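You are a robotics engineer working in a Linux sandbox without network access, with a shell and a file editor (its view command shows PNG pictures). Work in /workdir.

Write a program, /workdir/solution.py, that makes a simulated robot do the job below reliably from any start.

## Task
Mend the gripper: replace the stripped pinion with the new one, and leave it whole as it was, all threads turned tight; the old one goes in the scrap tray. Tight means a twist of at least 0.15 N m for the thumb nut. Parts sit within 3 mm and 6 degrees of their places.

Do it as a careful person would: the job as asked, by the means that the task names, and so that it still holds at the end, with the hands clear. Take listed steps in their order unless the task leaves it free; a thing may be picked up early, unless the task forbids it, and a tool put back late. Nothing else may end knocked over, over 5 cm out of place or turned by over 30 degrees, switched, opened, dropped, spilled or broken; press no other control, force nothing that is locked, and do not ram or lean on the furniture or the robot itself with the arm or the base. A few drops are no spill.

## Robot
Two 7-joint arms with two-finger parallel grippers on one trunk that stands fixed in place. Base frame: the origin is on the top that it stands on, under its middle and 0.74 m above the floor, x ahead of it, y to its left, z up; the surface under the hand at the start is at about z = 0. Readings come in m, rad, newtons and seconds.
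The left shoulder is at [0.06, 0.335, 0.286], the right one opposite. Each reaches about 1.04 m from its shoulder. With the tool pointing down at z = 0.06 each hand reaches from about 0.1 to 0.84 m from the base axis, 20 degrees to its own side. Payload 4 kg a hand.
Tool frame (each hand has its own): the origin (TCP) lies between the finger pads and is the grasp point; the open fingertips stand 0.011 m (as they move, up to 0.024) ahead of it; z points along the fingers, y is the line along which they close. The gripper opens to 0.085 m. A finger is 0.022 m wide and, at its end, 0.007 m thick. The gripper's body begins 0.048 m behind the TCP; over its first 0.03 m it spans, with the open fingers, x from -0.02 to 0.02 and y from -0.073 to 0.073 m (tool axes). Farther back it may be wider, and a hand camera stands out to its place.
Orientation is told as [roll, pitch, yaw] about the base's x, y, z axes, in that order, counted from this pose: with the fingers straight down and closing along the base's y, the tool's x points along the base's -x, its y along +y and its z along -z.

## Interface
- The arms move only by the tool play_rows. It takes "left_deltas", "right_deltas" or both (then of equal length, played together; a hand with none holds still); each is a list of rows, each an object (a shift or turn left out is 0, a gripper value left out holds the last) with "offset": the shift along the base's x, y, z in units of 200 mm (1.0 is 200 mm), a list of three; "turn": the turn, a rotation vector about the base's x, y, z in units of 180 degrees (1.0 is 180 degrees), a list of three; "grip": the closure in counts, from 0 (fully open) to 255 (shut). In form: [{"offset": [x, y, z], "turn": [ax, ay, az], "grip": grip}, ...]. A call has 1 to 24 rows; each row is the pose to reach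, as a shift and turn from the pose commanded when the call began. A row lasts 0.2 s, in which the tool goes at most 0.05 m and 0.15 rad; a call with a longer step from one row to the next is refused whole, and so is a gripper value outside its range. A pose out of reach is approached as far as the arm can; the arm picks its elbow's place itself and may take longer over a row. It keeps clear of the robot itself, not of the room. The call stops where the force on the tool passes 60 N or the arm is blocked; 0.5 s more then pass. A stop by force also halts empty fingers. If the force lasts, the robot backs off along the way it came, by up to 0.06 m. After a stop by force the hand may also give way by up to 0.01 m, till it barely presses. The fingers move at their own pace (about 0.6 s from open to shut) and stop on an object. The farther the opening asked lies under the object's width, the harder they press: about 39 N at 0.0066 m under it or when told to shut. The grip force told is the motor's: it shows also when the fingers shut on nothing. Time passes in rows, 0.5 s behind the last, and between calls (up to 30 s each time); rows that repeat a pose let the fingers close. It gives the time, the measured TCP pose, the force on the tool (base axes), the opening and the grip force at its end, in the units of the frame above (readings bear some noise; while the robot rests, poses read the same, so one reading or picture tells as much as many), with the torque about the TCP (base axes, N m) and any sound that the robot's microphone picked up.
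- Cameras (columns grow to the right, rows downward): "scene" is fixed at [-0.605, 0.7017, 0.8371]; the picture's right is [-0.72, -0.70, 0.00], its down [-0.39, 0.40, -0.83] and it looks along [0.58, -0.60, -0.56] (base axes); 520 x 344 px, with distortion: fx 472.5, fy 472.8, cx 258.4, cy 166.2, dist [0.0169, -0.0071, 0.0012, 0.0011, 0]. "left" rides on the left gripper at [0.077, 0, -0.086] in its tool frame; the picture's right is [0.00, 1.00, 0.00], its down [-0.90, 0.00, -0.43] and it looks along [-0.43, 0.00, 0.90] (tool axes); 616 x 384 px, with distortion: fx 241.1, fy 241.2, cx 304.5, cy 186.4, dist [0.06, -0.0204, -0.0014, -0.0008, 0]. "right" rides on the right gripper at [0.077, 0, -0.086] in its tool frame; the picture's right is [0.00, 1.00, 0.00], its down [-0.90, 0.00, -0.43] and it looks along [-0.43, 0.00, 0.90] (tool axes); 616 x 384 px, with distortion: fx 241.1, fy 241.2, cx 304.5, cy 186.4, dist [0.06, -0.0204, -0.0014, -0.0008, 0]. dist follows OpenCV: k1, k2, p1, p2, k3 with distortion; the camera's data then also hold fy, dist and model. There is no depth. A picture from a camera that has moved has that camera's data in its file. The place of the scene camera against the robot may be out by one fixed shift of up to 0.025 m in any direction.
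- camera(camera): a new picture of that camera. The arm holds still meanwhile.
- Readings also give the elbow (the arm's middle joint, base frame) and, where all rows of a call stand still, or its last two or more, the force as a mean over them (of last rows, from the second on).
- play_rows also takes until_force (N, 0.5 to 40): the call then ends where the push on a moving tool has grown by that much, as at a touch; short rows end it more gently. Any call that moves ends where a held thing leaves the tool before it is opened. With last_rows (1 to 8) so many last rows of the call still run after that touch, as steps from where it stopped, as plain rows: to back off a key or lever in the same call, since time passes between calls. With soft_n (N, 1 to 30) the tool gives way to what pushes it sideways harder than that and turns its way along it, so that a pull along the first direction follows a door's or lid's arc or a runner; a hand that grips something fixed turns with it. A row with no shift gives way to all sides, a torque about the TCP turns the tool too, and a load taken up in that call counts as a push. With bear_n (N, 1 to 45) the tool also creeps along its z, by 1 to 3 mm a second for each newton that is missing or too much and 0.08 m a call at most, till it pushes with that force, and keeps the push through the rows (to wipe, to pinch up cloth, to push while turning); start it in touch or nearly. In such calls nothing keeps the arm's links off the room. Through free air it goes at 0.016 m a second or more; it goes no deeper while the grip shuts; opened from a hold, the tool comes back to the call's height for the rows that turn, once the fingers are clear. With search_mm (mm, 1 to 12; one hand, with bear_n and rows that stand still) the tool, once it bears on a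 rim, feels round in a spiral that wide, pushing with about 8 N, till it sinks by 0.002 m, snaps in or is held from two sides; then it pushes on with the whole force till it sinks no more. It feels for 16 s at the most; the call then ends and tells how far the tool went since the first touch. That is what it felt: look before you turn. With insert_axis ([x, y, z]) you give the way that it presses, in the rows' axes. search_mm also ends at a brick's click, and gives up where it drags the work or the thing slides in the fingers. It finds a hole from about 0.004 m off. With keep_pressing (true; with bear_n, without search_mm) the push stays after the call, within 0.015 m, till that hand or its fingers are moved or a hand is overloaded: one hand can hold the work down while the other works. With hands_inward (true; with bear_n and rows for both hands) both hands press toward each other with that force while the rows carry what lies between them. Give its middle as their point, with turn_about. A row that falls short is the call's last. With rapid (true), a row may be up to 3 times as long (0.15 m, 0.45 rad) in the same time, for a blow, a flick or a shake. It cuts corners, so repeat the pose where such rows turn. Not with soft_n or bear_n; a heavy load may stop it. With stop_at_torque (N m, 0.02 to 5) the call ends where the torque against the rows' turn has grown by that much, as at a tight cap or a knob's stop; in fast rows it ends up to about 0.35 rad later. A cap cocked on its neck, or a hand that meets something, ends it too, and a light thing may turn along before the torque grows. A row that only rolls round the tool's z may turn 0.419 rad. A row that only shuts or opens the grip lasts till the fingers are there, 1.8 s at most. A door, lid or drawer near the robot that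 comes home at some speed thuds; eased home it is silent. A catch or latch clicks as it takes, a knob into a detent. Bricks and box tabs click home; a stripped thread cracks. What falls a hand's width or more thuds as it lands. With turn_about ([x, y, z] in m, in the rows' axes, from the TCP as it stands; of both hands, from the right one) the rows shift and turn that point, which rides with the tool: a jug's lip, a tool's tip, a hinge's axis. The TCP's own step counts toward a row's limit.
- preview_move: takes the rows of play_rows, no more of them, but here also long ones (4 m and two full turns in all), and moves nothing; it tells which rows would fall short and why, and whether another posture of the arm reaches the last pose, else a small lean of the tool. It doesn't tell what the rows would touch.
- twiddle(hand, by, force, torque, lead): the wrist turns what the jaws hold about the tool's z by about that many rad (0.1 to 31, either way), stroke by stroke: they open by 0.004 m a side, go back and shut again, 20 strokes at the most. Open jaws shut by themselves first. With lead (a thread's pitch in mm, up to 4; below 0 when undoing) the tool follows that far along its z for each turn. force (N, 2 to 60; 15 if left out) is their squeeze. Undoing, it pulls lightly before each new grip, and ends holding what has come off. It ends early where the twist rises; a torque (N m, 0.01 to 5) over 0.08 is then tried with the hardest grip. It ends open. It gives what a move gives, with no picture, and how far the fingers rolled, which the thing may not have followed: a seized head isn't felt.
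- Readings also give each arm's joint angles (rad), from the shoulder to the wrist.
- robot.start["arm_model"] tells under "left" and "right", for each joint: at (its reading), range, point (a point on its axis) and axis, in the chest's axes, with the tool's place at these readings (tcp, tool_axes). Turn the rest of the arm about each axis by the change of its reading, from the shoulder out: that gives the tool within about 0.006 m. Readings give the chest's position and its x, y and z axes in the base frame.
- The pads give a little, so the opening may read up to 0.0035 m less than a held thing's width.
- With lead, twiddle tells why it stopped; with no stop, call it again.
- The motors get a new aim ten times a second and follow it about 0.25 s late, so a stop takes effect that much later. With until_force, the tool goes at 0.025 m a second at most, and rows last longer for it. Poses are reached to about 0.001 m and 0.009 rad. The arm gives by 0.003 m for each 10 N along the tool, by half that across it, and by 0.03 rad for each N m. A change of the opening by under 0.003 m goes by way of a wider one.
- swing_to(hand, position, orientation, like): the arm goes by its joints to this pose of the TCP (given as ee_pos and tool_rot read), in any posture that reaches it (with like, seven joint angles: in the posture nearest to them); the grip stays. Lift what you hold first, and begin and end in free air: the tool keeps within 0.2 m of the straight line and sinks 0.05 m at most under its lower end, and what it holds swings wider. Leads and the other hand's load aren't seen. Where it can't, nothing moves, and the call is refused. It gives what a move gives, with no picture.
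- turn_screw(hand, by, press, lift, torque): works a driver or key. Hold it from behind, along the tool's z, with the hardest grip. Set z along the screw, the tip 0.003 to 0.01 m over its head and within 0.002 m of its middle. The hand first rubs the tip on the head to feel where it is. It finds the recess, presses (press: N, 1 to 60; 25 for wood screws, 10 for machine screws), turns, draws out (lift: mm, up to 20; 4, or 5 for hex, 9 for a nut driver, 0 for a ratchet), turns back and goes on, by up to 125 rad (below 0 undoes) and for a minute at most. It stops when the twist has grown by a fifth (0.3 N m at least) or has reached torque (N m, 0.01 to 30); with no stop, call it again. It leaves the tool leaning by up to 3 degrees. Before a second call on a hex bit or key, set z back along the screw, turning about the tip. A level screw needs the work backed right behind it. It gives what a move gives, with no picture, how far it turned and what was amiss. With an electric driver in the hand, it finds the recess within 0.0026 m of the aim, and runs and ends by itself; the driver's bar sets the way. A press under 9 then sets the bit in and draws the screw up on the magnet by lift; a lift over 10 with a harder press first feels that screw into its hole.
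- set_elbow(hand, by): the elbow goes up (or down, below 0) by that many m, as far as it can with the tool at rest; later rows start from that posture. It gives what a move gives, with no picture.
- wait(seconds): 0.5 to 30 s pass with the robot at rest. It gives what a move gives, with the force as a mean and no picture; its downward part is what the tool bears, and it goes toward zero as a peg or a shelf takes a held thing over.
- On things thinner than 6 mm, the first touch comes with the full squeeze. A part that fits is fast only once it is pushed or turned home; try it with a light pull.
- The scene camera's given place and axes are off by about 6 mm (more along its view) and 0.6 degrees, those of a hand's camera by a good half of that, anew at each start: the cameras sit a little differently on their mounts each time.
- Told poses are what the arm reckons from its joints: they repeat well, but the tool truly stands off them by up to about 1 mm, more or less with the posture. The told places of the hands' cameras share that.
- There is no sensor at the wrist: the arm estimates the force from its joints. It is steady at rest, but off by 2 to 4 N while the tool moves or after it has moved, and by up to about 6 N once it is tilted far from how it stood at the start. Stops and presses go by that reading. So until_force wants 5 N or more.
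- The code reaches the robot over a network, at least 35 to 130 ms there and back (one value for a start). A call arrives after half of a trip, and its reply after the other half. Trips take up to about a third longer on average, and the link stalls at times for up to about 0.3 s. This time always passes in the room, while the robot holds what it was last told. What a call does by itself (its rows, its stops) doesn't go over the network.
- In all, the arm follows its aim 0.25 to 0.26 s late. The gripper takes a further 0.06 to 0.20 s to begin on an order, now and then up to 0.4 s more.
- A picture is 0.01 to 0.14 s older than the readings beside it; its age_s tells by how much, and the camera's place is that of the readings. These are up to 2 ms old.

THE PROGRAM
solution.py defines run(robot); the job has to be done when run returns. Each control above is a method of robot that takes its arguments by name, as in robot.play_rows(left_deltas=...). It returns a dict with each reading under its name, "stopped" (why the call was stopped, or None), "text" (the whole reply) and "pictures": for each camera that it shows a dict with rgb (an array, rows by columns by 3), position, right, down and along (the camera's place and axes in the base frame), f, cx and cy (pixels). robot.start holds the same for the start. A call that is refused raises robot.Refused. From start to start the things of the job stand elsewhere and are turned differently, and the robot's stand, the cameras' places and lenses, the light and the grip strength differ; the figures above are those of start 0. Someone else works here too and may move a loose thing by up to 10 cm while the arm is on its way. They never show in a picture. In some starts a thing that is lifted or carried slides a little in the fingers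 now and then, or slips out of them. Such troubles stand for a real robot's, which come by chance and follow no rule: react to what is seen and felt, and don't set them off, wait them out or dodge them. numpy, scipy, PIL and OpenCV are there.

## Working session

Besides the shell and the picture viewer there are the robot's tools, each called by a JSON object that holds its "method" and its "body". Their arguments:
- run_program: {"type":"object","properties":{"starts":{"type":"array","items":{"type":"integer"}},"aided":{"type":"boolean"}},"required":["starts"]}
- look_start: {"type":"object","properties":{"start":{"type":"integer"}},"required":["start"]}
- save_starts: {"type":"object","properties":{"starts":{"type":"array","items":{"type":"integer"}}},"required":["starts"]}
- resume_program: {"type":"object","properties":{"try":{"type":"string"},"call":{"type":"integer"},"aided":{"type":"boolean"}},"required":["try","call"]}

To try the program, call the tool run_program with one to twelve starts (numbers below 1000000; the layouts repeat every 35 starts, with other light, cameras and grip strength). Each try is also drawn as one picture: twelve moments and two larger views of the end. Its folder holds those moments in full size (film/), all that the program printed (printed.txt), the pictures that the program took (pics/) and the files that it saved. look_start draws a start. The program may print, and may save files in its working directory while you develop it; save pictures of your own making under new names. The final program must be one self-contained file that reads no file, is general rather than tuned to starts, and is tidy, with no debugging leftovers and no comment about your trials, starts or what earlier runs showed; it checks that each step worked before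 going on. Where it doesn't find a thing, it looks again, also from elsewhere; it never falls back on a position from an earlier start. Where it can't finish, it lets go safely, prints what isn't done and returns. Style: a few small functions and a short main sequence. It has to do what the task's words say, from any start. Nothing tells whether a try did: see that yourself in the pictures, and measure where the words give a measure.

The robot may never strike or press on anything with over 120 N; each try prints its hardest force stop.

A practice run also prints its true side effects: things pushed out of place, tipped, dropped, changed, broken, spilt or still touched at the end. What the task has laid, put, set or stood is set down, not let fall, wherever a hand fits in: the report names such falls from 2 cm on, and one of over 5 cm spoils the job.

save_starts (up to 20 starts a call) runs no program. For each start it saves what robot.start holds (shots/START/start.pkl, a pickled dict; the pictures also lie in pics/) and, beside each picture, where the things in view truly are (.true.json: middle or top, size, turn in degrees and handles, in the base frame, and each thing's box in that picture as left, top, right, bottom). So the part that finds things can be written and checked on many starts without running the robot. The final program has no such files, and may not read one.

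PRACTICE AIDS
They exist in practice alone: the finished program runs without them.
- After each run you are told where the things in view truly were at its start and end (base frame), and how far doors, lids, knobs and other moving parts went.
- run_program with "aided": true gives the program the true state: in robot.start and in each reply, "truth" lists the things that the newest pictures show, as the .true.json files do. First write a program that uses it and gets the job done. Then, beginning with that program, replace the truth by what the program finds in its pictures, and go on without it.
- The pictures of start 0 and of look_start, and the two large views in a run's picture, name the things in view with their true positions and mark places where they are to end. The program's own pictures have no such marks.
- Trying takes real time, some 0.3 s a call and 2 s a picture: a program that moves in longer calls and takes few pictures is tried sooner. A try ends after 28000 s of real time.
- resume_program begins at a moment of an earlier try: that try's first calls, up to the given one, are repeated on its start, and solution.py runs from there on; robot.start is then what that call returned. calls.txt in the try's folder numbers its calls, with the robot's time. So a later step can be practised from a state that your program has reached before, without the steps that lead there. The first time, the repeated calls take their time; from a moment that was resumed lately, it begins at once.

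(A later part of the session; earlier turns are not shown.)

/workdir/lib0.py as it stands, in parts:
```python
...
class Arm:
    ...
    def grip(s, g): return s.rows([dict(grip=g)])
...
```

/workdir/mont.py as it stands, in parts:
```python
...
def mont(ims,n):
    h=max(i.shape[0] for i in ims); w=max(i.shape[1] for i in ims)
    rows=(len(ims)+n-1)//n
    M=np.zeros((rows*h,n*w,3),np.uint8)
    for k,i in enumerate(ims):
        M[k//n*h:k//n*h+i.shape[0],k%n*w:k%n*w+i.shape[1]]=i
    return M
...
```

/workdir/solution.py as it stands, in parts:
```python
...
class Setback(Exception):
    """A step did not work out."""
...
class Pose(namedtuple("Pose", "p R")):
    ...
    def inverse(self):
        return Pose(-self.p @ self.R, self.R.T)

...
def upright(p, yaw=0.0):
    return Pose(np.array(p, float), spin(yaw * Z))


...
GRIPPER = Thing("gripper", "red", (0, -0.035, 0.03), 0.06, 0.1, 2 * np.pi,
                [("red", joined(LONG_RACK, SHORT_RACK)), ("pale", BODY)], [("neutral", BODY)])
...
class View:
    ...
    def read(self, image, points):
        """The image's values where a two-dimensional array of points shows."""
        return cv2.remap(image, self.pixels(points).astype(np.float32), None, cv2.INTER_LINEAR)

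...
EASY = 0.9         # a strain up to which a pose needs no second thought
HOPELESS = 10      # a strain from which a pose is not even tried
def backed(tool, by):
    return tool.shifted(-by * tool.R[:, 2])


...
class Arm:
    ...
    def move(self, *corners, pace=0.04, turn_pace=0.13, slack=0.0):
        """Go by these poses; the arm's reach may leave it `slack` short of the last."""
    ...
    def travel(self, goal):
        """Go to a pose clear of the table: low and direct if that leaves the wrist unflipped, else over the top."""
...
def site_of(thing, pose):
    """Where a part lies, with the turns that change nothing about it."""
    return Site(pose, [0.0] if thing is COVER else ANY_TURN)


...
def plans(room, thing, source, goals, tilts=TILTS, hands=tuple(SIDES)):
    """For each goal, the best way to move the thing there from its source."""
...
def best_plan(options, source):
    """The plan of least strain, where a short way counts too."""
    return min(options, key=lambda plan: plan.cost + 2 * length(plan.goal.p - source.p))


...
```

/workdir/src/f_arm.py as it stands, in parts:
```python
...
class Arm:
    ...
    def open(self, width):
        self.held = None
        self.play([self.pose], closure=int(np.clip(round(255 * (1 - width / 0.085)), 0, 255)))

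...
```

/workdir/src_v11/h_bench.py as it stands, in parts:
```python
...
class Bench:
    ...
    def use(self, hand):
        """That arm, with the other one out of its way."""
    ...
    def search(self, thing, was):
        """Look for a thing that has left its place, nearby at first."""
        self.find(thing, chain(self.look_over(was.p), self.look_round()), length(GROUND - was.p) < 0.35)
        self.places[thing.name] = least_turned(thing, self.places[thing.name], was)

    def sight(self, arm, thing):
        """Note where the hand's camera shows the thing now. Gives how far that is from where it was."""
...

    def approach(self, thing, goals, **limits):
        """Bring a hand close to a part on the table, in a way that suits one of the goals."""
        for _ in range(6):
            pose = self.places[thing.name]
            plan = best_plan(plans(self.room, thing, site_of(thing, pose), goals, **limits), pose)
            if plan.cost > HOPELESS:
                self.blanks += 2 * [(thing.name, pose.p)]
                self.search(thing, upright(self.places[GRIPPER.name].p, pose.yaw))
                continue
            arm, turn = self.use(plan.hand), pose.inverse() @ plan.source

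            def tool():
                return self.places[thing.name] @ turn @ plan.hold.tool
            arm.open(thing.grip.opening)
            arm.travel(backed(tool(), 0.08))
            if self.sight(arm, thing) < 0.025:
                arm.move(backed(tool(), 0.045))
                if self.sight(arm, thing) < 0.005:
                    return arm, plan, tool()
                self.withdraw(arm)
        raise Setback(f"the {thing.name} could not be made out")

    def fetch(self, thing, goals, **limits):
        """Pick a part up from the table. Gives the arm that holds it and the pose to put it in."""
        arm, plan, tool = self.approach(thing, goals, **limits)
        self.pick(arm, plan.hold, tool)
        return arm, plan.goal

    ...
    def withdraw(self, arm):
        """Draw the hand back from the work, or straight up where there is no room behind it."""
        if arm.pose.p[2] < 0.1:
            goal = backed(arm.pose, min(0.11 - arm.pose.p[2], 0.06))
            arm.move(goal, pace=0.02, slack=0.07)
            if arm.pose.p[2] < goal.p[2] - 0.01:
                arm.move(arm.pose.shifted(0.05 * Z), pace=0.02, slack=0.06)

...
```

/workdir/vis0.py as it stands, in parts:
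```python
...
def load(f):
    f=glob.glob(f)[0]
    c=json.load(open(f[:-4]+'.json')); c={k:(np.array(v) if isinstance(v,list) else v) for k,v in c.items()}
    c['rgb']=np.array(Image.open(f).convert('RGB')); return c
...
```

```bash
cd /workdir && python3 - <<'E'
import glob,cv2,json,numpy as np
from PIL import Image
from mont import mont
ims=[]
for n in '343,346,351,353,361,365,368,371,374,378,381,384,387,467,470,473,476,671,675,678,681,684,693,695'.split(','):
    f=glob.glob(f'runs/063_start1074/pics/{n}_*.png')[0]
    j=json.load(open(f[:-3]+'json'))
    im=cv2.resize(np.array(Image.open(f).convert('RGB')),None,fx=.62,fy=.62,interpolation=cv2.INTER_AREA); cv2.putText(im,n+' '+str(np.round(j['position'],2)),(5,15),0,0.45,(255,255,0),1); ims.append(im)
Image.fromarray(mont(ims,4)).save('pics/a.png')
E
sed -n '/^def spot/,$p' src/c_vision.py | head -120
```

```text
def spot(view, thing, guess, allowed):
    """The thing's pose in a close picture, where it was thought to be or not far from there."""
    pose = pin_down(view, thing, guess)
    if pose is None:
        others = sightings([view], thing, allowed * (length(GROUND - guess.p) < 0.2))
        pose = next(filter(None, (pin_down(view, thing, other) for other in others)), None)
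    return pose and least_turned(thing, pose, guess)


def triangulate(views, thing, allowed):
    """The point about which the pictures show most of a part's colour, and least farther out."""
    heights = np.arange(0.006, 0.06, 0.004)
    shown = [np.mean([from_above(view, thing.colour, height) for view in views], axis=0) for height in heights]
    heat = [average(image, 0, thing.patch) - average(image, thing.radius, thing.radius + 0.012) for image in shown]
    level, *cell = np.unravel_index(np.argmax(np.array(heat) * allowed), np.shape(heat))
    return GROUND[tuple(cell)] + heights[level] * Z


def boss_shows(view, pose):
    """Whether the wall of a nut's boss shows on top of it, as a dark crescent."""
    pose, share = fit([view], NUTS[0].fine[:1], pose, on_table(0.004, 0))
    ways = spin(np.linspace(-0.8, 0.8, 9)[:, None] * Z) @ unit((view.camera.p - pose.p) * (1, 1, 0))
    arcs = pose.p + np.arange(0.0035, 0.0092, 0.0005)[:, None, None] * ways + 0.016 * Z
    light = view.read(view.mix("lit"), arcs).mean(1)
    return share > 0.7 and np.max(np.minimum(light[:-6], light[6:]) - light[3:-3]) > 0.08


def standing(views, thing, places):
    """The pose of a round part that stands flat near one of the places, at whatever height; else None."""
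    outlines = thing.fine[:1] if thing in NUTS else OLD_PINION.fine
    pose, share = max((fit(views, outlines, upright(place - thing.heart), (0.012, 0.012, 0.016, 0, 0, 0))
                       for place in places), key=lambda result: result[1])
    if share < 0.75:
        return None
    if thing in NUTS and any(boss_shows(view, pose) for view in views):
        return pose @ Pose(0.018 * Z, TOOL_DOWN)
    return pose


def overlap(view, thing, place):
    """A function that gives how much a part's silhouette shares with its colour round a place, and their mean area."""
    half = int(1.4 * thing.radius / view.pixel_size(place))
    window, size = np.c_[np.eye(2), half - view.pixels(place).round()], (2 * half, 2 * half)
    colour = cv2.morphologyEx(view.mask(thing.colour), cv2.MORPH_OPEN, np.ones((3, 3)))
    shown, patch = (cv2.warpAffine(view.open * image, window, size) for image in (1, colour))

    def areas(middles, turns):
        drawn = np.zeros((len(middles), *size), np.uint8)
        for piece in thing.solid:
            points = (piece - thing.grip.size[2] / 2 * Z) @ turns.transpose(0, 2, 1)
            for canvas, pixels in zip(drawn, view.pixels(middles[:, None] + points) + window[:, 2]):
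                cv2.fillConvexPoly(canvas, cv2.convexHull(np.int32(16 * pixels)), 1, shift=4)
        area = np.maximum(np.tensordot(drawn, shown), 0.7 * drawn.sum((1, 2)))
        return np.tensordot(drawn, patch), (area + patch.sum()) / 2
    return areas


def lying(views, thing, place):
    """The pose of a part that lies askew near the place, by its silhouettes; None if they do not match."""
    overlaps = [overlap(view, thing, place) for view in views]

    def settle(start, spread, count):
        def score(steps):
            common, mean = np.sum([o(start.p + steps[:, :3], spin(steps[:, 3:]) @ start.R) for o in overlaps], axis=0)
            nearly_upright = (spin(steps[:, 3:]) @ start.R)[:, 2, 2] > 0.82
            return common / (mean + 30) - nearly_upright * (thing is not COVER)
        step = climb(score, spread * np.repeat([0.008, 0.5], 3), count, count, 7)
        return score(step[None])[0], start.nudged(step)

    starts = [Pose(place, spin(yaw * Z) @ spin(tilt * Y)) for yaw in np.arange(7) * 0.9
              for tilt in ([0.0] if thing is COVER else [0.8, 1.6, 2.5])]
    rough = sorted((settle(start, 1, 64) for start in starts), key=cost_of)[-3:]
    match, middle = max((settle(start, 0.4, 160) for _, start in rough), key=cost_of)
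    note(None, f"lying {match:.2f}")
    return middle.shifted(-thing.grip.size[2] / 2 * middle.R[:, 2]) if match > 0.7 else None
```

View /workdir/pics/a.png

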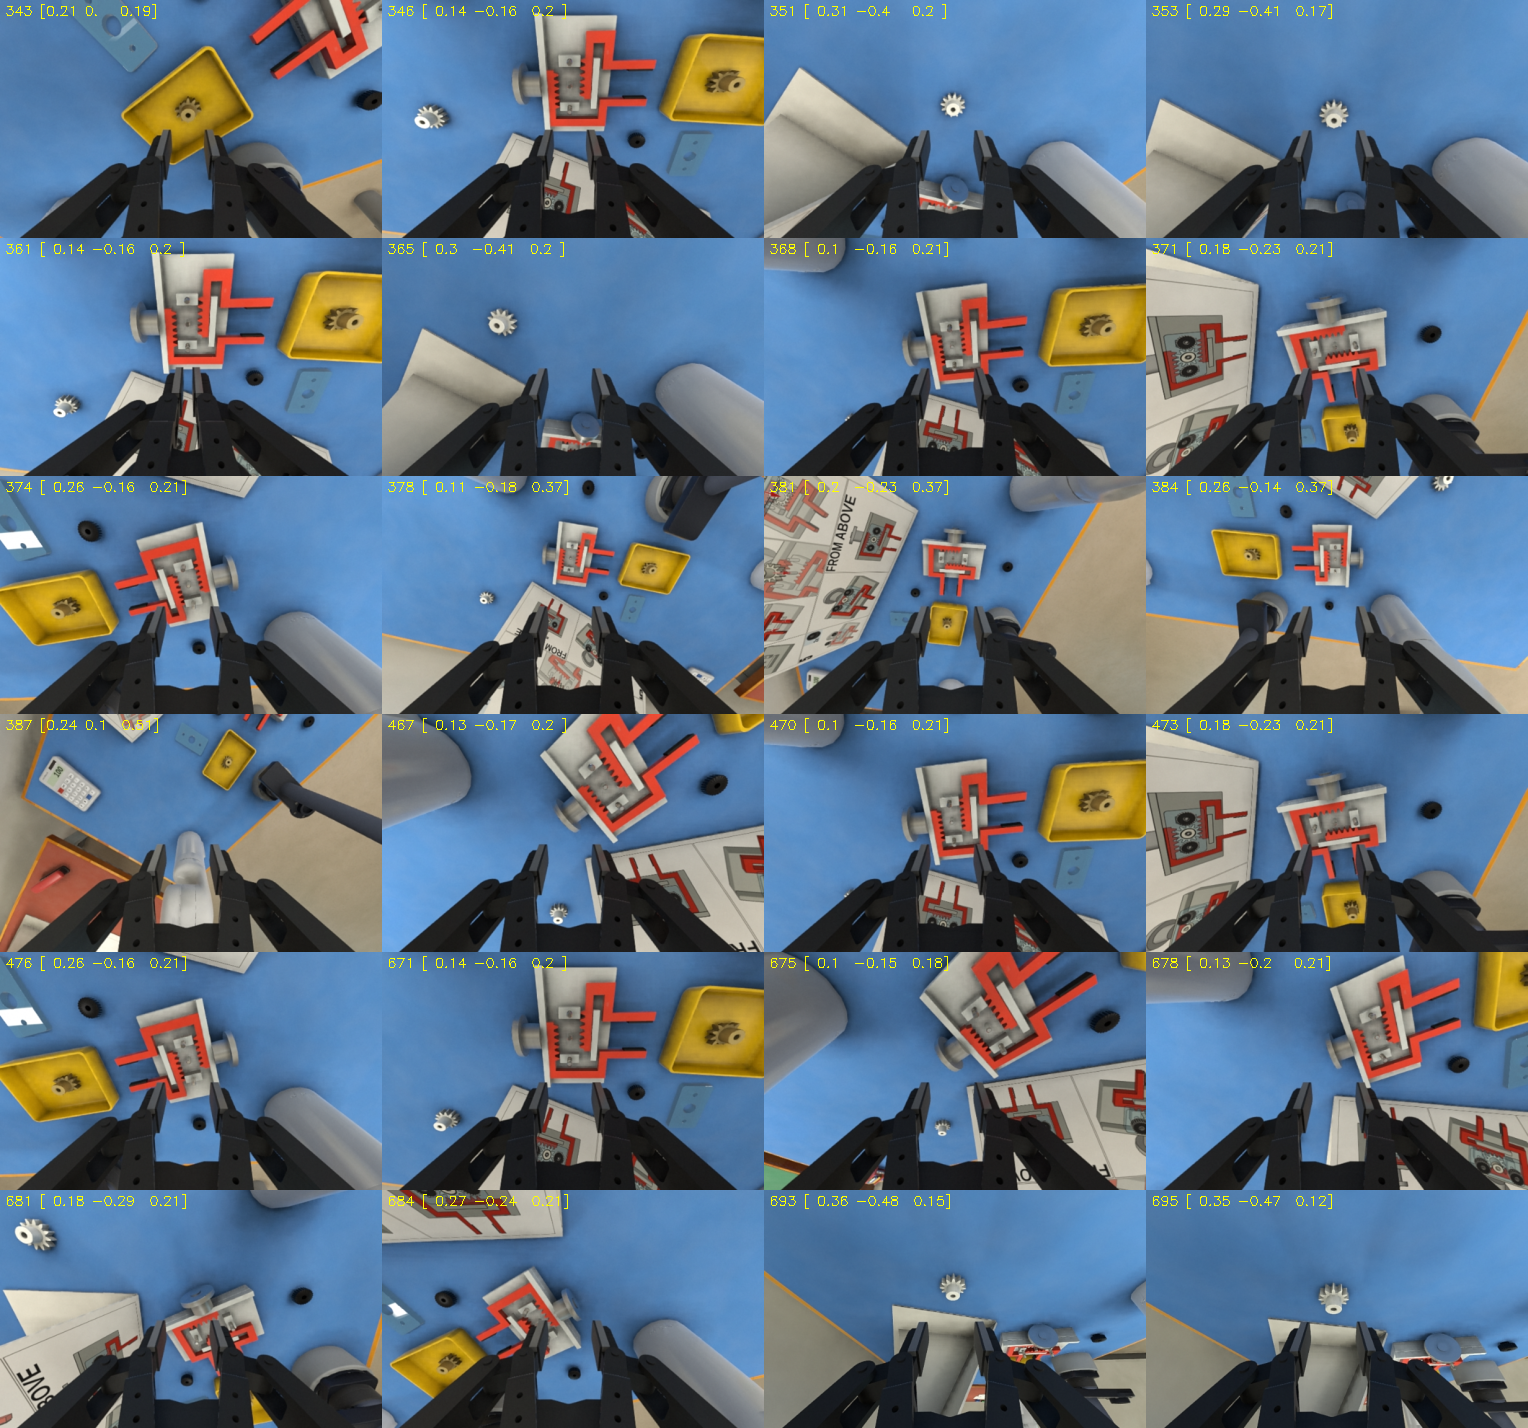

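```bash
cd /workdir && python3 - <<'E'
p='src/h_bench.py'; s=open(p).read()
old=s[s.index('    def approach(self'):s.index('    def fetch(self')]
new='''    def approach(self, thing, goals, **limits):
        """Bring a hand close to a part on the table, in a way that suits one of the goals."""
        def tool():
            return self.places[thing.name] @ pose.inverse() @ plan.source @ plan.hold.tool

        least = np.inf
        for _ in range(6):
            pose = self.places[thing.name]
            plan = best_plan(plans(self.room, thing, site_of(thing, pose), goals, **limits), pose)
            if plan.cost > least + EASY:
                raise Setback(f"the {thing.name} is no longer in easy reach")
            if plan.cost > HOPELESS:
                self.blanks += 2 * [(thing.name, pose.p)]
                self.search(thing, upright(self.places[GRIPPER.name].p, pose.yaw))
                continue
            arm, least = self.use(plan.hand), min(least, plan.cost)
            arm.open(thing.grip.opening)
            arm.travel(backed(tool(), 0.08))
            if self.sight(arm, thing) < 0.025:
                arm.move(backed(tool(), 0.045))
                if self.sight(arm, thing) < 0.005:
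                    return arm, plan, tool()
                self.withdraw(arm)
        raise Setback(f"the {thing.name} could not be made out")

'''
open(p,'w').write(s.replace(old,new))
E
./build.sh final && python3 chk.py && cp solution.py final_v12.py && rm -rf src_v12 && cp -r src src_v12 && diff final_v11.py final_v12.py
```

```text
1842 solution.py
long find_leaflet 28
long push_plan 24
unused def run
long approach 24
[] ':]))\n            return\n    print("The gripper is mended.")\n'
747a748
> CLEAR = 0.2        # the least height from which a swing may begin
935a937,947
>     def rise(self):
>         """Go up to the height for swings or, where the arm's posture does not allow that, well clear of the table."""
>         if self.pose.p[2] < HIGH - 0.01:
>             self.move(self.perch(self.pose), slack=HIGH)
>         for shift in corners_of(*[(0, -0.05, 0.05)] * 2, [0.06]):
>             higher = self.pose.shifted(shift)
>             if self.pose.p[2] < CLEAR and strain(self.room, self.hand, higher) < 2 * EASY and self.reaches([higher]):
>                 self.move(higher)
>         if self.pose.p[2] < CLEAR:
>             raise Unreachable(f"the {self.hand} arm cannot rise")
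> 
938,939c950
<         if self.pose.p[2] < HIGH - 0.01:
<             self.move(self.perch(self.pose), slack=0.05)
---
>         self.rise()
1338a1350,1353
>         def tool():
>             return self.places[thing.name] @ pose.inverse() @ plan.source @ plan.hold.tool
> 
>         least = np.inf
1341a1357,1358
>             if plan.cost > least + EASY:
>                 raise Setback(f"the {thing.name} is no longer in easy reach")
1346,1349c1363
<             arm, turn = self.use(plan.hand), pose.inverse() @ plan.source
< 
<             def tool():
<                 return self.places[thing.name] @ turn @ plan.hold.tool
---
>             arm, least = self.use(plan.hand), min(least, plan.cost)
1720a1735,1737
>     def onward(site):
>         return plans(room, thing, site, [seat_of(room, thing)], **limits)[0].cost
> 
1725c1742
<         direct = plans(room, thing, source, [seat_of(room, thing)], **limits)[0].cost
---
>         direct = onward(source)
1727,1728c1744,1745
<             stages = resting_places(room, thing, bench.fitter)
<             if min(plans(room, thing, source, stages), key=cost_of).cost < direct - 0.3:
---
>             stages = [site for site in resting_places(room, thing, bench.fitter) if onward(site) < direct - 0.1]
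>             if stages and min(plans(room, thing, source, stages), key=cost_of).cost < direct - 0.3:
```

{"method": "run_program", "body": {"starts": [1115,1109,1086,1087,1088,1089,1090,1091,1092,1093,1094,1097], "aided": false}}

```text
start 1115: the program ran to its end; ended at 1187 s after 736 calls; force stops 0; side effects: none; picture: runs/067_start1115/film.png
truly, at the start (base frame, m): gripper body middle [0.046, 0.155, 0.025], turned 107.0 degrees; short rack finger middle [0.099, 0.191, 0.025], turned 107.0 degrees; long rack finger middle [0.091, 0.148, 0.025], turned 107.0 degrees; new pinion middle [-0.091, 0.082, 0.012], turned -5.0 degrees; window cover middle [0.052, 0.157, 0.036], turned 107.0 degrees; thumb nut middle [0.06, 0.131, 0.047], turned 107.0 degrees; thumb nut middle [0.044, 0.183, 0.047], turned 107.0 degrees; stripped pinion middle [0.052, 0.157, 0.032], turned 107.0 degrees; scrap tray top [0.018, -0.143, 0.004], turned 111.0 degrees
truly, at the end (base frame, m): gripper body middle [0.044, 0.153, 0.025], turned 109.0 degrees; short rack finger middle [0.096, 0.19, 0.025], turned 108.0 degrees; long rack finger middle [0.09, 0.149, 0.025], turned 109.0 degrees; new pinion middle [0.05, 0.155, 0.032], turned 108.0 degrees; window cover middle [0.05, 0.156, 0.036], turned 109.0 degrees; thumb nut middle [0.059, 0.13, 0.047], turned 127.0 degrees; thumb nut middle [-0.037, 0.236, 0.007], turned -73.0 degrees; stripped pinion middle [0.018, -0.143, 0.016], turned 61.0 degrees; scrap tray top [0.018, -0.143, 0.004], turned 111.0 degrees; leaflet middle [-0.278, 0.053, 0.133], turned 107.0 degrees
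Setback: swing_to was refused: it found no way there; nothing moved
Setback: the first thumb nut has slid in the fingers
Setback: the fingers missed the second thumb nut
Setback: the second thumb nut is no longer in easy reach
Setback: swing_to was refused: it found no way there; nothing moved
Setback: swing_to was refused: it found no way there; nothing moved
Setback: swing_to was refused: it found no way there; nothing moved
Setback: swing_to was refused: it found no way there; nothing moved
Setback: swing_to was refused: it found no way there; nothing moved
Not done: screw the second thumb nut tight; leave the gripper facing as it did; look at the work

start 1109: the program ran to its end; ended at 1214 s after 685 calls; force stops 0; side effects: none; picture: runs/067_start1109/film.png
truly, at the start (base frame, m): gripper body middle [0.18, -0.16, 0.025], turned -173.0 degrees; short rack finger middle [0.153, -0.102, 0.025], turned -173.0 degrees; long rack finger middle [0.194, -0.117, 0.025], turned -173.0 degrees; new pinion middle [0.267, -0.339, 0.012], turned 111.0 degrees; window cover middle [0.179, -0.154, 0.036], turned -173.0 degrees; thumb nut middle [0.206, -0.151, 0.047], turned -173.0 degrees; thumb nut middle [0.152, -0.157, 0.047], turned -173.0 degrees; stripped pinion middle [0.179, -0.154, 0.032], turned -173.0 degrees; scrap tray top [0.147, 0.039, 0.004], turned -83.0 degrees; hex key set middle [0.504, -0.69, 0.014], turned 115.0 degrees; leaflet middle [0.428, -0.055, 0.133], turned -107.0 degrees; scrap tray middle [0.147, 0.039, 0.015], turned -83.0 degrees
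truly, at the end (base frame, m): gripper body middle [0.178, -0.16, 0.025], turned -174.0 degrees; short rack finger middle [0.153, -0.102, 0.025], turned -174.0 degrees; long rack finger middle [0.193, -0.118, 0.025], turned -174.0 degrees; new pinion middle [0.178, -0.154, 0.032], turned -24.0 degrees; window cover middle [0.177, -0.154, 0.035], turned -174.0 degrees; thumb nut middle [0.205, -0.151, 0.047], turned 11.0 degrees; thumb nut middle [0.151, -0.157, 0.047], turned 177.0 degrees; stripped pinion middle [0.145, 0.039, 0.016], turned -30.0 degrees; scrap tray top [0.147, 0.039, 0.004], turned -83.0 degrees; leaflet middle [0.428, -0.055, 0.133], turned -107.0 degrees; scrap tray middle [0.147, 0.039, 0.015], turned -83.0 degrees
Setback: the new pinion slipped out of the fingers
The gripper is mended.

start 1086: the program ran to its end; ended at 1153 s after 642 calls; force stops 0; side effects: none; picture: runs/067_start1086/film.png
truly, at the start (base frame, m): gripper body middle [0.146, -0.136, 0.025], turned -125.0 degrees; short rack finger middle [0.085, -0.117, 0.025], turned -125.0 degrees; long rack finger middle [0.123, -0.096, 0.025], turned -125.0 degrees; new pinion middle [0.234, -0.378, 0.012], turned -138.0 degrees; window cover middle [0.141, -0.133, 0.036], turned -125.0 degrees; thumb nut middle [0.156, -0.111, 0.047], turned -125.0 degrees; thumb nut middle [0.125, -0.155, 0.047], turned -125.0 degrees; stripped pinion middle [0.141, -0.133, 0.032], turned -125.0 degrees; scrap tray top [0.153, 0.062, 0.004], turned -78.0 degrees; leaflet middle [0.436, -0.194, 0.133], turned -77.0 degrees; hex key set middle [0.504, -0.64, 0.014], turned 115.0 degrees
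truly, at the end (base frame, m): gripper body middle [0.144, -0.138, 0.025], turned -125.0 degrees; short rack finger middle [0.083, -0.12, 0.025], turned -124.0 degrees; long rack finger middle [0.119, -0.1, 0.025], turned -124.0 degrees; new pinion middle [0.138, -0.135, 0.032], turned 113.0 degrees; window cover middle [0.138, -0.134, 0.035], turned -125.0 degrees; thumb nut middle [0.154, -0.112, 0.047], turned -171.0 degrees; thumb nut middle [0.123, -0.157, 0.047], turned 94.0 degrees; stripped pinion middle [0.153, 0.061, 0.016], turned -30.0 degrees; scrap tray top [0.153, 0.062, 0.004], turned -78.0 degrees; scrap tray middle [0.153, 0.062, 0.015], turned -78.0 degrees; leaflet middle [0.436, -0.194, 0.133], turned -77.0 degrees
Setback: the new pinion slipped out of the fingers
The gripper is mended.

start 1087: the program ran to its end; ended at 1076 s after 617 calls; force stops 0; side effects: none; picture: runs/067_start1087/film.png
truly, at the start (base frame, m): gripper body middle [0.279, 0.457, 0.025], turned -179.0 degrees; short rack finger middle [0.259, 0.518, 0.025], turned -179.0 degrees; long rack finger middle [0.298, 0.499, 0.025], turned -179.0 degrees; new pinion middle [0.267, 0.247, 0.012], turned -9.0 degrees; window cover middle [0.279, 0.464, 0.036], turned -179.0 degrees; thumb nut middle [0.306, 0.464, 0.047], turned -179.0 degrees; thumb nut middle [0.252, 0.463, 0.047], turned -179.0 degrees; stripped pinion middle [0.279, 0.464, 0.032], turned -179.0 degrees; scrap tray top [0.601, 0.442, 0.004], turned -103.0 degrees; leaflet middle [0.461, 0.095, 0.133], turned -147.0 degrees; scrap tray middle [0.601, 0.442, 0.015], turned -103.0 degrees
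truly, at the end (base frame, m): gripper body middle [0.277, 0.458, 0.025], turned 178.0 degrees; short rack finger middle [0.26, 0.52, 0.025], turned 178.0 degrees; long rack finger middle [0.298, 0.499, 0.025], turned 178.0 degrees; new pinion middle [0.277, 0.465, 0.032], turned -2.0 degrees; window cover middle [0.278, 0.465, 0.035], turned 178.0 degrees; thumb nut middle [0.304, 0.464, 0.047], turned 74.0 degrees; thumb nut middle [0.25, 0.466, 0.047], turned 82.0 degrees; stripped pinion middle [0.6, 0.442, 0.016], turned -179.0 degrees; scrap tray top [0.601, 0.442, 0.004], turned -103.0 degrees; hex key set middle [0.186, -0.314, 0.014], turned 70.0 degrees
The gripper is mended.

start 1088: the program ran to its end; ended at 1134 s after 619 calls; force stops 0; side effects: none; picture: runs/067_start1088/film.png
truly, at the start (base frame, m): gripper body middle [0.37, 0.338, 0.025], turned -116.0 degrees; short rack finger middle [0.306, 0.347, 0.025], turned -116.0 degrees; long rack finger middle [0.341, 0.374, 0.025], turned -116.0 degrees; new pinion middle [0.196, 0.199, 0.012], turned 78.0 degrees; window cover middle [0.364, 0.341, 0.036], turned -116.0 degrees; thumb nut middle [0.375, 0.365, 0.047], turned -116.0 degrees; thumb nut middle [0.352, 0.317, 0.047], turned -116.0 degrees; stripped pinion middle [0.364, 0.341, 0.032], turned -116.0 degrees; scrap tray top [0.445, 0.562, 0.004], turned -128.0 degrees; leaflet middle [0.529, 0.172, 0.133], turned -139.0 degrees; scrap tray middle [0.445, 0.562, 0.015], turned -128.0 degrees
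truly, at the end (base frame, m): gripper body middle [0.371, 0.332, 0.025], turned -114.0 degrees; short rack finger middle [0.308, 0.339, 0.025], turned -115.0 degrees; long rack finger middle [0.341, 0.366, 0.025], turned -113.0 degrees; new pinion middle [0.365, 0.334, 0.032], turned -173.0 degrees; window cover middle [0.364, 0.335, 0.035], turned -114.0 degrees; thumb nut middle [0.376, 0.359, 0.047], turned 69.0 degrees; thumb nut middle [0.354, 0.31, 0.047], turned 69.0 degrees; stripped pinion middle [0.445, 0.563, 0.016], turned 180.0 degrees; scrap tray top [0.445, 0.562, 0.004], turned -128.0 degrees; leaflet middle [0.529, 0.172, 0.133], turned -139.0 degrees; hex key set middle [0.186, -0.314, 0.014], turned 70.0 degrees
The gripper is mended.

start 1089: the program ran to its end; ended at 1141 s after 665 calls; force stops 0; side effects: none; picture: runs/067_start1089/film.png
truly, at the start (base frame, m): gripper body middle [0.169, -0.055, 0.025], turned -16.0 degrees; short rack finger middle [0.171, -0.119, 0.025], turned -16.0 degrees; long rack finger middle [0.139, -0.09, 0.025], turned -16.0 degrees; new pinion middle [0.064, -0.229, 0.012], turned 130.0 degrees; window cover middle [0.167, -0.061, 0.036], turned -16.0 degrees; thumb nut middle [0.141, -0.054, 0.047], turned -16.0 degrees; thumb nut middle [0.193, -0.069, 0.047], turned -16.0 degrees; stripped pinion middle [0.167, -0.061, 0.032], turned -16.0 degrees; scrap tray top [0.286, 0.169, 0.004], turned -100.0 degrees; leaflet middle [0.398, -0.213, 0.133], turned -88.0 degrees; scrap tray middle [0.286, 0.169, 0.015], turned -100.0 degrees
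truly, at the end (base frame, m): gripper body middle [0.169, -0.055, 0.025], turned -17.0 degrees; short rack finger middle [0.17, -0.119, 0.025], turned -17.0 degrees; long rack finger middle [0.138, -0.089, 0.025], turned -17.0 degrees; new pinion middle [0.167, -0.062, 0.032], turned 163.0 degrees; window cover middle [0.167, -0.061, 0.035], turned -17.0 degrees; thumb nut middle [0.141, -0.054, 0.047], turned -151.0 degrees; thumb nut middle [0.193, -0.069, 0.047], turned -152.0 degrees; stripped pinion middle [0.285, 0.169, 0.016], turned -30.0 degrees; scrap tray top [0.286, 0.169, 0.004], turned -100.0 degrees; leaflet middle [0.398, -0.213, 0.133], turned -88.0 degrees
Setback: the cover slipped out of the fingers
Setback: the second thumb nut has slid in the fingers
The gripper is mended.

start 1090: the program ran to its end; ended at 1215 s after 699 calls; force stops 0; side effects: none; picture: runs/067_start1090/film.png
truly, at the start (base frame, m): gripper body middle [0.177, -0.136, 0.025], turned -65.0 degrees; short rack finger middle [0.13, -0.18, 0.025], turned -65.0 degrees; long rack finger middle [0.131, -0.136, 0.025], turned -65.0 degrees; new pinion middle [0.214, 0.087, 0.012], turned 137.0 degrees; window cover middle [0.171, -0.139, 0.036], turned -65.0 degrees; thumb nut middle [0.159, -0.114, 0.047], turned -65.0 degrees; thumb nut middle [0.182, -0.163, 0.047], turned -65.0 degrees; scrap tray top [0.029, 0.147, 0.004], turned -118.0 degrees; leaflet middle [0.386, -0.018, 0.133], turned -91.0 degrees; hex key set middle [0.504, -0.54, 0.014], turned 115.0 degrees; safety goggles middle [0.594, -0.95, 0.037], turned -80.0 degrees
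truly, at the end (base frame, m): gripper body middle [0.176, -0.14, 0.025], turned -66.0 degrees; short rack finger middle [0.129, -0.181, 0.025], turned -66.0 degrees; long rack finger middle [0.13, -0.139, 0.025], turned -66.0 degrees; new pinion middle [0.17, -0.142, 0.032], turned 144.0 degrees; window cover middle [0.17, -0.142, 0.035], turned -66.0 degrees; thumb nut middle [0.159, -0.118, 0.047], turned -174.0 degrees; thumb nut middle [0.181, -0.167, 0.047], turned 174.0 degrees; stripped pinion middle [0.029, 0.148, 0.016], turned 30.0 degrees; scrap tray top [0.029, 0.147, 0.004], turned -118.0 degrees; leaflet middle [0.386, -0.018, 0.133], turned -91.0 degrees
Setback: the cover slipped out of the fingers
Setback: the fingers missed the second thumb nut
Setback: the second thumb nut is no longer in easy reach
The gripper is mended.

start 1091: the program ran to its end; ended at 1065 s after 595 calls; force stops 0; side effects: none; picture: runs/067_start1091/film.png
truly, at the start (base frame, m): gripper body middle [0.223, -0.208, 0.025], turned -101.0 degrees; short rack finger middle [0.159, -0.216, 0.025], turned -101.0 degrees; long rack finger middle [0.186, -0.182, 0.025], turned -101.0 degrees; new pinion middle [0.2, -0.073, 0.012], turned -5.0 degrees; window cover middle [0.216, -0.207, 0.036], turned -101.0 degrees; thumb nut middle [0.221, -0.181, 0.047], turned -101.0 degrees; thumb nut middle [0.211, -0.234, 0.047], turned -101.0 degrees; stripped pinion middle [0.216, -0.207, 0.032], turned -101.0 degrees; scrap tray top [0.151, 0.113, 0.004], turned -108.0 degrees; leaflet middle [0.462, -0.073, 0.133], turned -92.0 degrees; hex key set middle [0.504, -0.64, 0.014], turned 115.0 degrees
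truly, at the end (base frame, m): gripper body middle [0.222, -0.211, 0.025], turned -101.0 degrees; short rack finger middle [0.158, -0.219, 0.025], turned -101.0 degrees; long rack finger middle [0.184, -0.185, 0.025], turned -100.0 degrees; new pinion middle [0.215, -0.21, 0.032], turned -41.0 degrees; window cover middle [0.215, -0.209, 0.035], turned -100.0 degrees; thumb nut middle [0.22, -0.183, 0.047], turned -163.0 degrees; thumb nut middle [0.21, -0.236, 0.047], turned -131.0 degrees; stripped pinion middle [0.151, 0.114, 0.016], turned 0.0 degrees; scrap tray top [0.151, 0.113, 0.004], turned -108.0 degrees; leaflet middle [0.462, -0.073, 0.133], turned -92.0 degrees
The gripper is mended.

start 1092: the program ran to its end; ended at 1133 s after 621 calls; force stops 0; side effects: none; picture: runs/067_start1092/film.png
truly, at the start (base frame, m): gripper body middle [0.163, 0.151, 0.025], turned 76.0 degrees; short rack finger middle [0.227, 0.155, 0.025], turned 76.0 degrees; long rack finger middle [0.198, 0.122, 0.025], turned 76.0 degrees; new pinion middle [0.174, 0.506, 0.012], turned 147.0 degrees; window cover middle [0.169, 0.149, 0.036], turned 76.0 degrees; thumb nut middle [0.163, 0.123, 0.047], turned 76.0 degrees; thumb nut middle [0.176, 0.176, 0.047], turned 76.0 degrees; stripped pinion middle [0.169, 0.149, 0.032], turned 76.0 degrees; scrap tray top [0.243, -0.083, 0.004], turned 61.0 degrees; scrap tray middle [0.243, -0.083, 0.015], turned 61.0 degrees
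truly, at the end (base frame, m): gripper body middle [0.159, 0.157, 0.025], turned 76.0 degrees; short rack finger middle [0.222, 0.161, 0.025], turned 76.0 degrees; long rack finger middle [0.196, 0.131, 0.025], turned 77.0 degrees; new pinion middle [0.166, 0.156, 0.032], turned 102.0 degrees; window cover middle [0.166, 0.156, 0.035], turned 76.0 degrees; thumb nut middle [0.159, 0.13, 0.047], turned 52.0 degrees; thumb nut middle [0.172, 0.182, 0.047], turned -17.0 degrees; stripped pinion middle [0.244, -0.082, 0.016], turned 60.0 degrees; scrap tray top [0.243, -0.083, 0.004], turned 61.0 degrees; scrap tray middle [0.243, -0.083, 0.015], turned 61.0 degrees; leaflet middle [-0.146, 0.273, 0.133], turned 91.0 degrees
The gripper is mended.

start 1093: the program ran to its end; ended at 1128 s after 623 calls; force stops 0; side effects: none; picture: runs/067_start1093/film.png
truly, at the start (base frame, m): gripper body middle [0.171, -0.061, 0.025], turned -89.0 degrees; short rack finger middle [0.11, -0.082, 0.025], turned -89.0 degrees; long rack finger middle [0.129, -0.043, 0.025], turned -89.0 degrees; new pinion middle [0.106, -0.206, 0.012], turned 70.0 degrees; window cover middle [0.164, -0.062, 0.036], turned -89.0 degrees; thumb nut middle [0.164, -0.035, 0.047], turned -89.0 degrees; thumb nut middle [0.165, -0.089, 0.047], turned -89.0 degrees; stripped pinion middle [0.164, -0.062, 0.032], turned -89.0 degrees; scrap tray top [0.196, 0.187, 0.004], turned -101.0 degrees; leaflet middle [0.445, -0.111, 0.133], turned -84.0 degrees; scrap tray middle [0.196, 0.187, 0.015], turned -101.0 degrees; calculator middle [0.484, 0.45, 0.01], turned -98.0 degrees
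truly, at the end (base frame, m): gripper body middle [0.172, -0.061, 0.025], turned -89.0 degrees; short rack finger middle [0.112, -0.081, 0.025], turned -89.0 degrees; long rack finger middle [0.131, -0.042, 0.025], turned -89.0 degrees; new pinion middle [0.166, -0.061, 0.032], turned 30.0 degrees; window cover middle [0.166, -0.061, 0.035], turned -89.0 degrees; thumb nut middle [0.165, -0.034, 0.047], turned -157.0 degrees; thumb nut middle [0.166, -0.088, 0.047], turned -153.0 degrees; stripped pinion middle [0.197, 0.187, 0.016], turned -90.0 degrees; scrap tray top [0.196, 0.187, 0.004], turned -101.0 degrees; leaflet middle [0.445, -0.111, 0.133], turned -84.0 degrees; scrap tray middle [0.196, 0.187, 0.015], turned -101.0 degrees
The gripper is mended.

start 1094: the program ran to its end; ended at 1274 s after 710 calls; force stops 0; side effects: none; picture: runs/067_start1094/film.png
truly, at the start (base frame, m): gripper body middle [0.209, -0.223, 0.025], turned -112.0 degrees; short rack finger middle [0.145, -0.218, 0.025], turned -112.0 degrees; long rack finger middle [0.178, -0.189, 0.025], turned -112.0 degrees; new pinion middle [-0.05, -0.495, 0.012], turned 118.0 degrees; window cover middle [0.202, -0.22, 0.036], turned -112.0 degrees; thumb nut middle [0.213, -0.196, 0.047], turned -112.0 degrees; thumb nut middle [0.192, -0.245, 0.047], turned -112.0 degrees; stripped pinion middle [0.202, -0.22, 0.032], turned -112.0 degrees; scrap tray top [0.17, 0.008, 0.004], turned -93.0 degrees; leaflet middle [0.44, -0.413, 0.133], turned -93.0 degrees; scrap tray middle [0.17, 0.008, 0.015], turned -93.0 degrees; calculator middle [0.483, 0.25, 0.01], turned -98.0 degrees
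truly, at the end (base frame, m): gripper body middle [0.216, -0.228, 0.025], turned -116.0 degrees; short rack finger middle [0.153, -0.219, 0.025], turned -115.0 degrees; long rack finger middle [0.187, -0.193, 0.025], turned -115.0 degrees; new pinion middle [0.21, -0.225, 0.032], turned -55.0 degrees; window cover middle [0.21, -0.225, 0.035], turned -115.0 degrees; thumb nut middle [0.222, -0.201, 0.047], turned -164.0 degrees; thumb nut middle [0.198, -0.249, 0.047], turned 171.0 degrees; stripped pinion middle [0.17, 0.008, 0.016], turned -13.0 degrees; scrap tray top [0.17, 0.008, 0.004], turned -93.0 degrees; leaflet middle [0.44, -0.413, 0.133], turned -93.0 degrees; scrap tray middle [0.17, 0.008, 0.015], turned -93.0 degrees
truly, parts that move: stapler arm turns from 0 (shut) to 9 (open) degrees: -0 at the start, -0 to -0 on the way, -0 at the end
Setback: the new pinion has slid in the fingers
The gripper is mended.

start 1097: the program ran to its end; ended at 659 s after 378 calls; force stops 0; side effects: gr pinion is still touched; picture: runs/067_start1097/film.png
truly, at the start (base frame, m): gripper body middle [0.189, -0.079, 0.025], turned 147.0 degrees; short rack finger middle [0.205, -0.017, 0.025], turned 147.0 degrees; long rack finger middle [0.227, -0.054, 0.025], turned 147.0 degrees; new pinion middle [-0.094, 0.016, 0.012], turned -53.0 degrees; window cover middle [0.192, -0.073, 0.036], turned 147.0 degrees; thumb nut middle [0.215, -0.088, 0.047], turned 147.0 degrees; thumb nut middle [0.169, -0.059, 0.047], turned 147.0 degrees; stripped pinion middle [0.192, -0.073, 0.032], turned 147.0 degrees; scrap tray top [0.177, -0.388, 0.004], turned 87.0 degrees; scrap tray middle [0.177, -0.388, 0.015], turned 87.0 degrees
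truly, at the end (base frame, m): gripper body middle [0.187, -0.08, 0.025], turned 149.0 degrees; short rack finger middle [0.201, -0.018, 0.025], turned 149.0 degrees; long rack finger middle [0.225, -0.054, 0.025], turned 149.0 degrees; new pinion middle [0.483, -0.185, 0.111], turned -102.0 degrees; window cover middle [0.236, -0.26, 0.005], turned 89.0 degrees; thumb nut middle [0.268, -0.18, 0.007], turned -9.0 degrees; thumb nut middle [0.188, -0.196, 0.007], turned -8.0 degrees; stripped pinion middle [0.176, -0.387, 0.016], turned 90.0 degrees; scrap tray top [0.177, -0.388, 0.004], turned 87.0 degrees; scrap tray middle [0.177, -0.388, 0.015], turned 87.0 degrees
Setback: swing_to was refused: it found no way there; nothing moved
Setback: swing_to was refused: it found no way there; nothing moved
Setback: swing_to was refused: it found no way there; nothing moved
Setback: swing_to was refused: it found no way there; nothing moved
Setback: swing_to was refused: it found no way there; nothing moved
Setback: swing_to was refused: it found no way there; nothing moved
Setback: swing_to was refused: it found no way there; nothing moved
Setback: swing_to was refused: it found no way there; nothing moved
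Setback: swing_to was refused: it found no way there; nothing moved
Not done: fit the new pinion; put the cover back; screw the first thumb nut tight; screw the second thumb nut tight; leave the gripper facing as it did; look at the work
```

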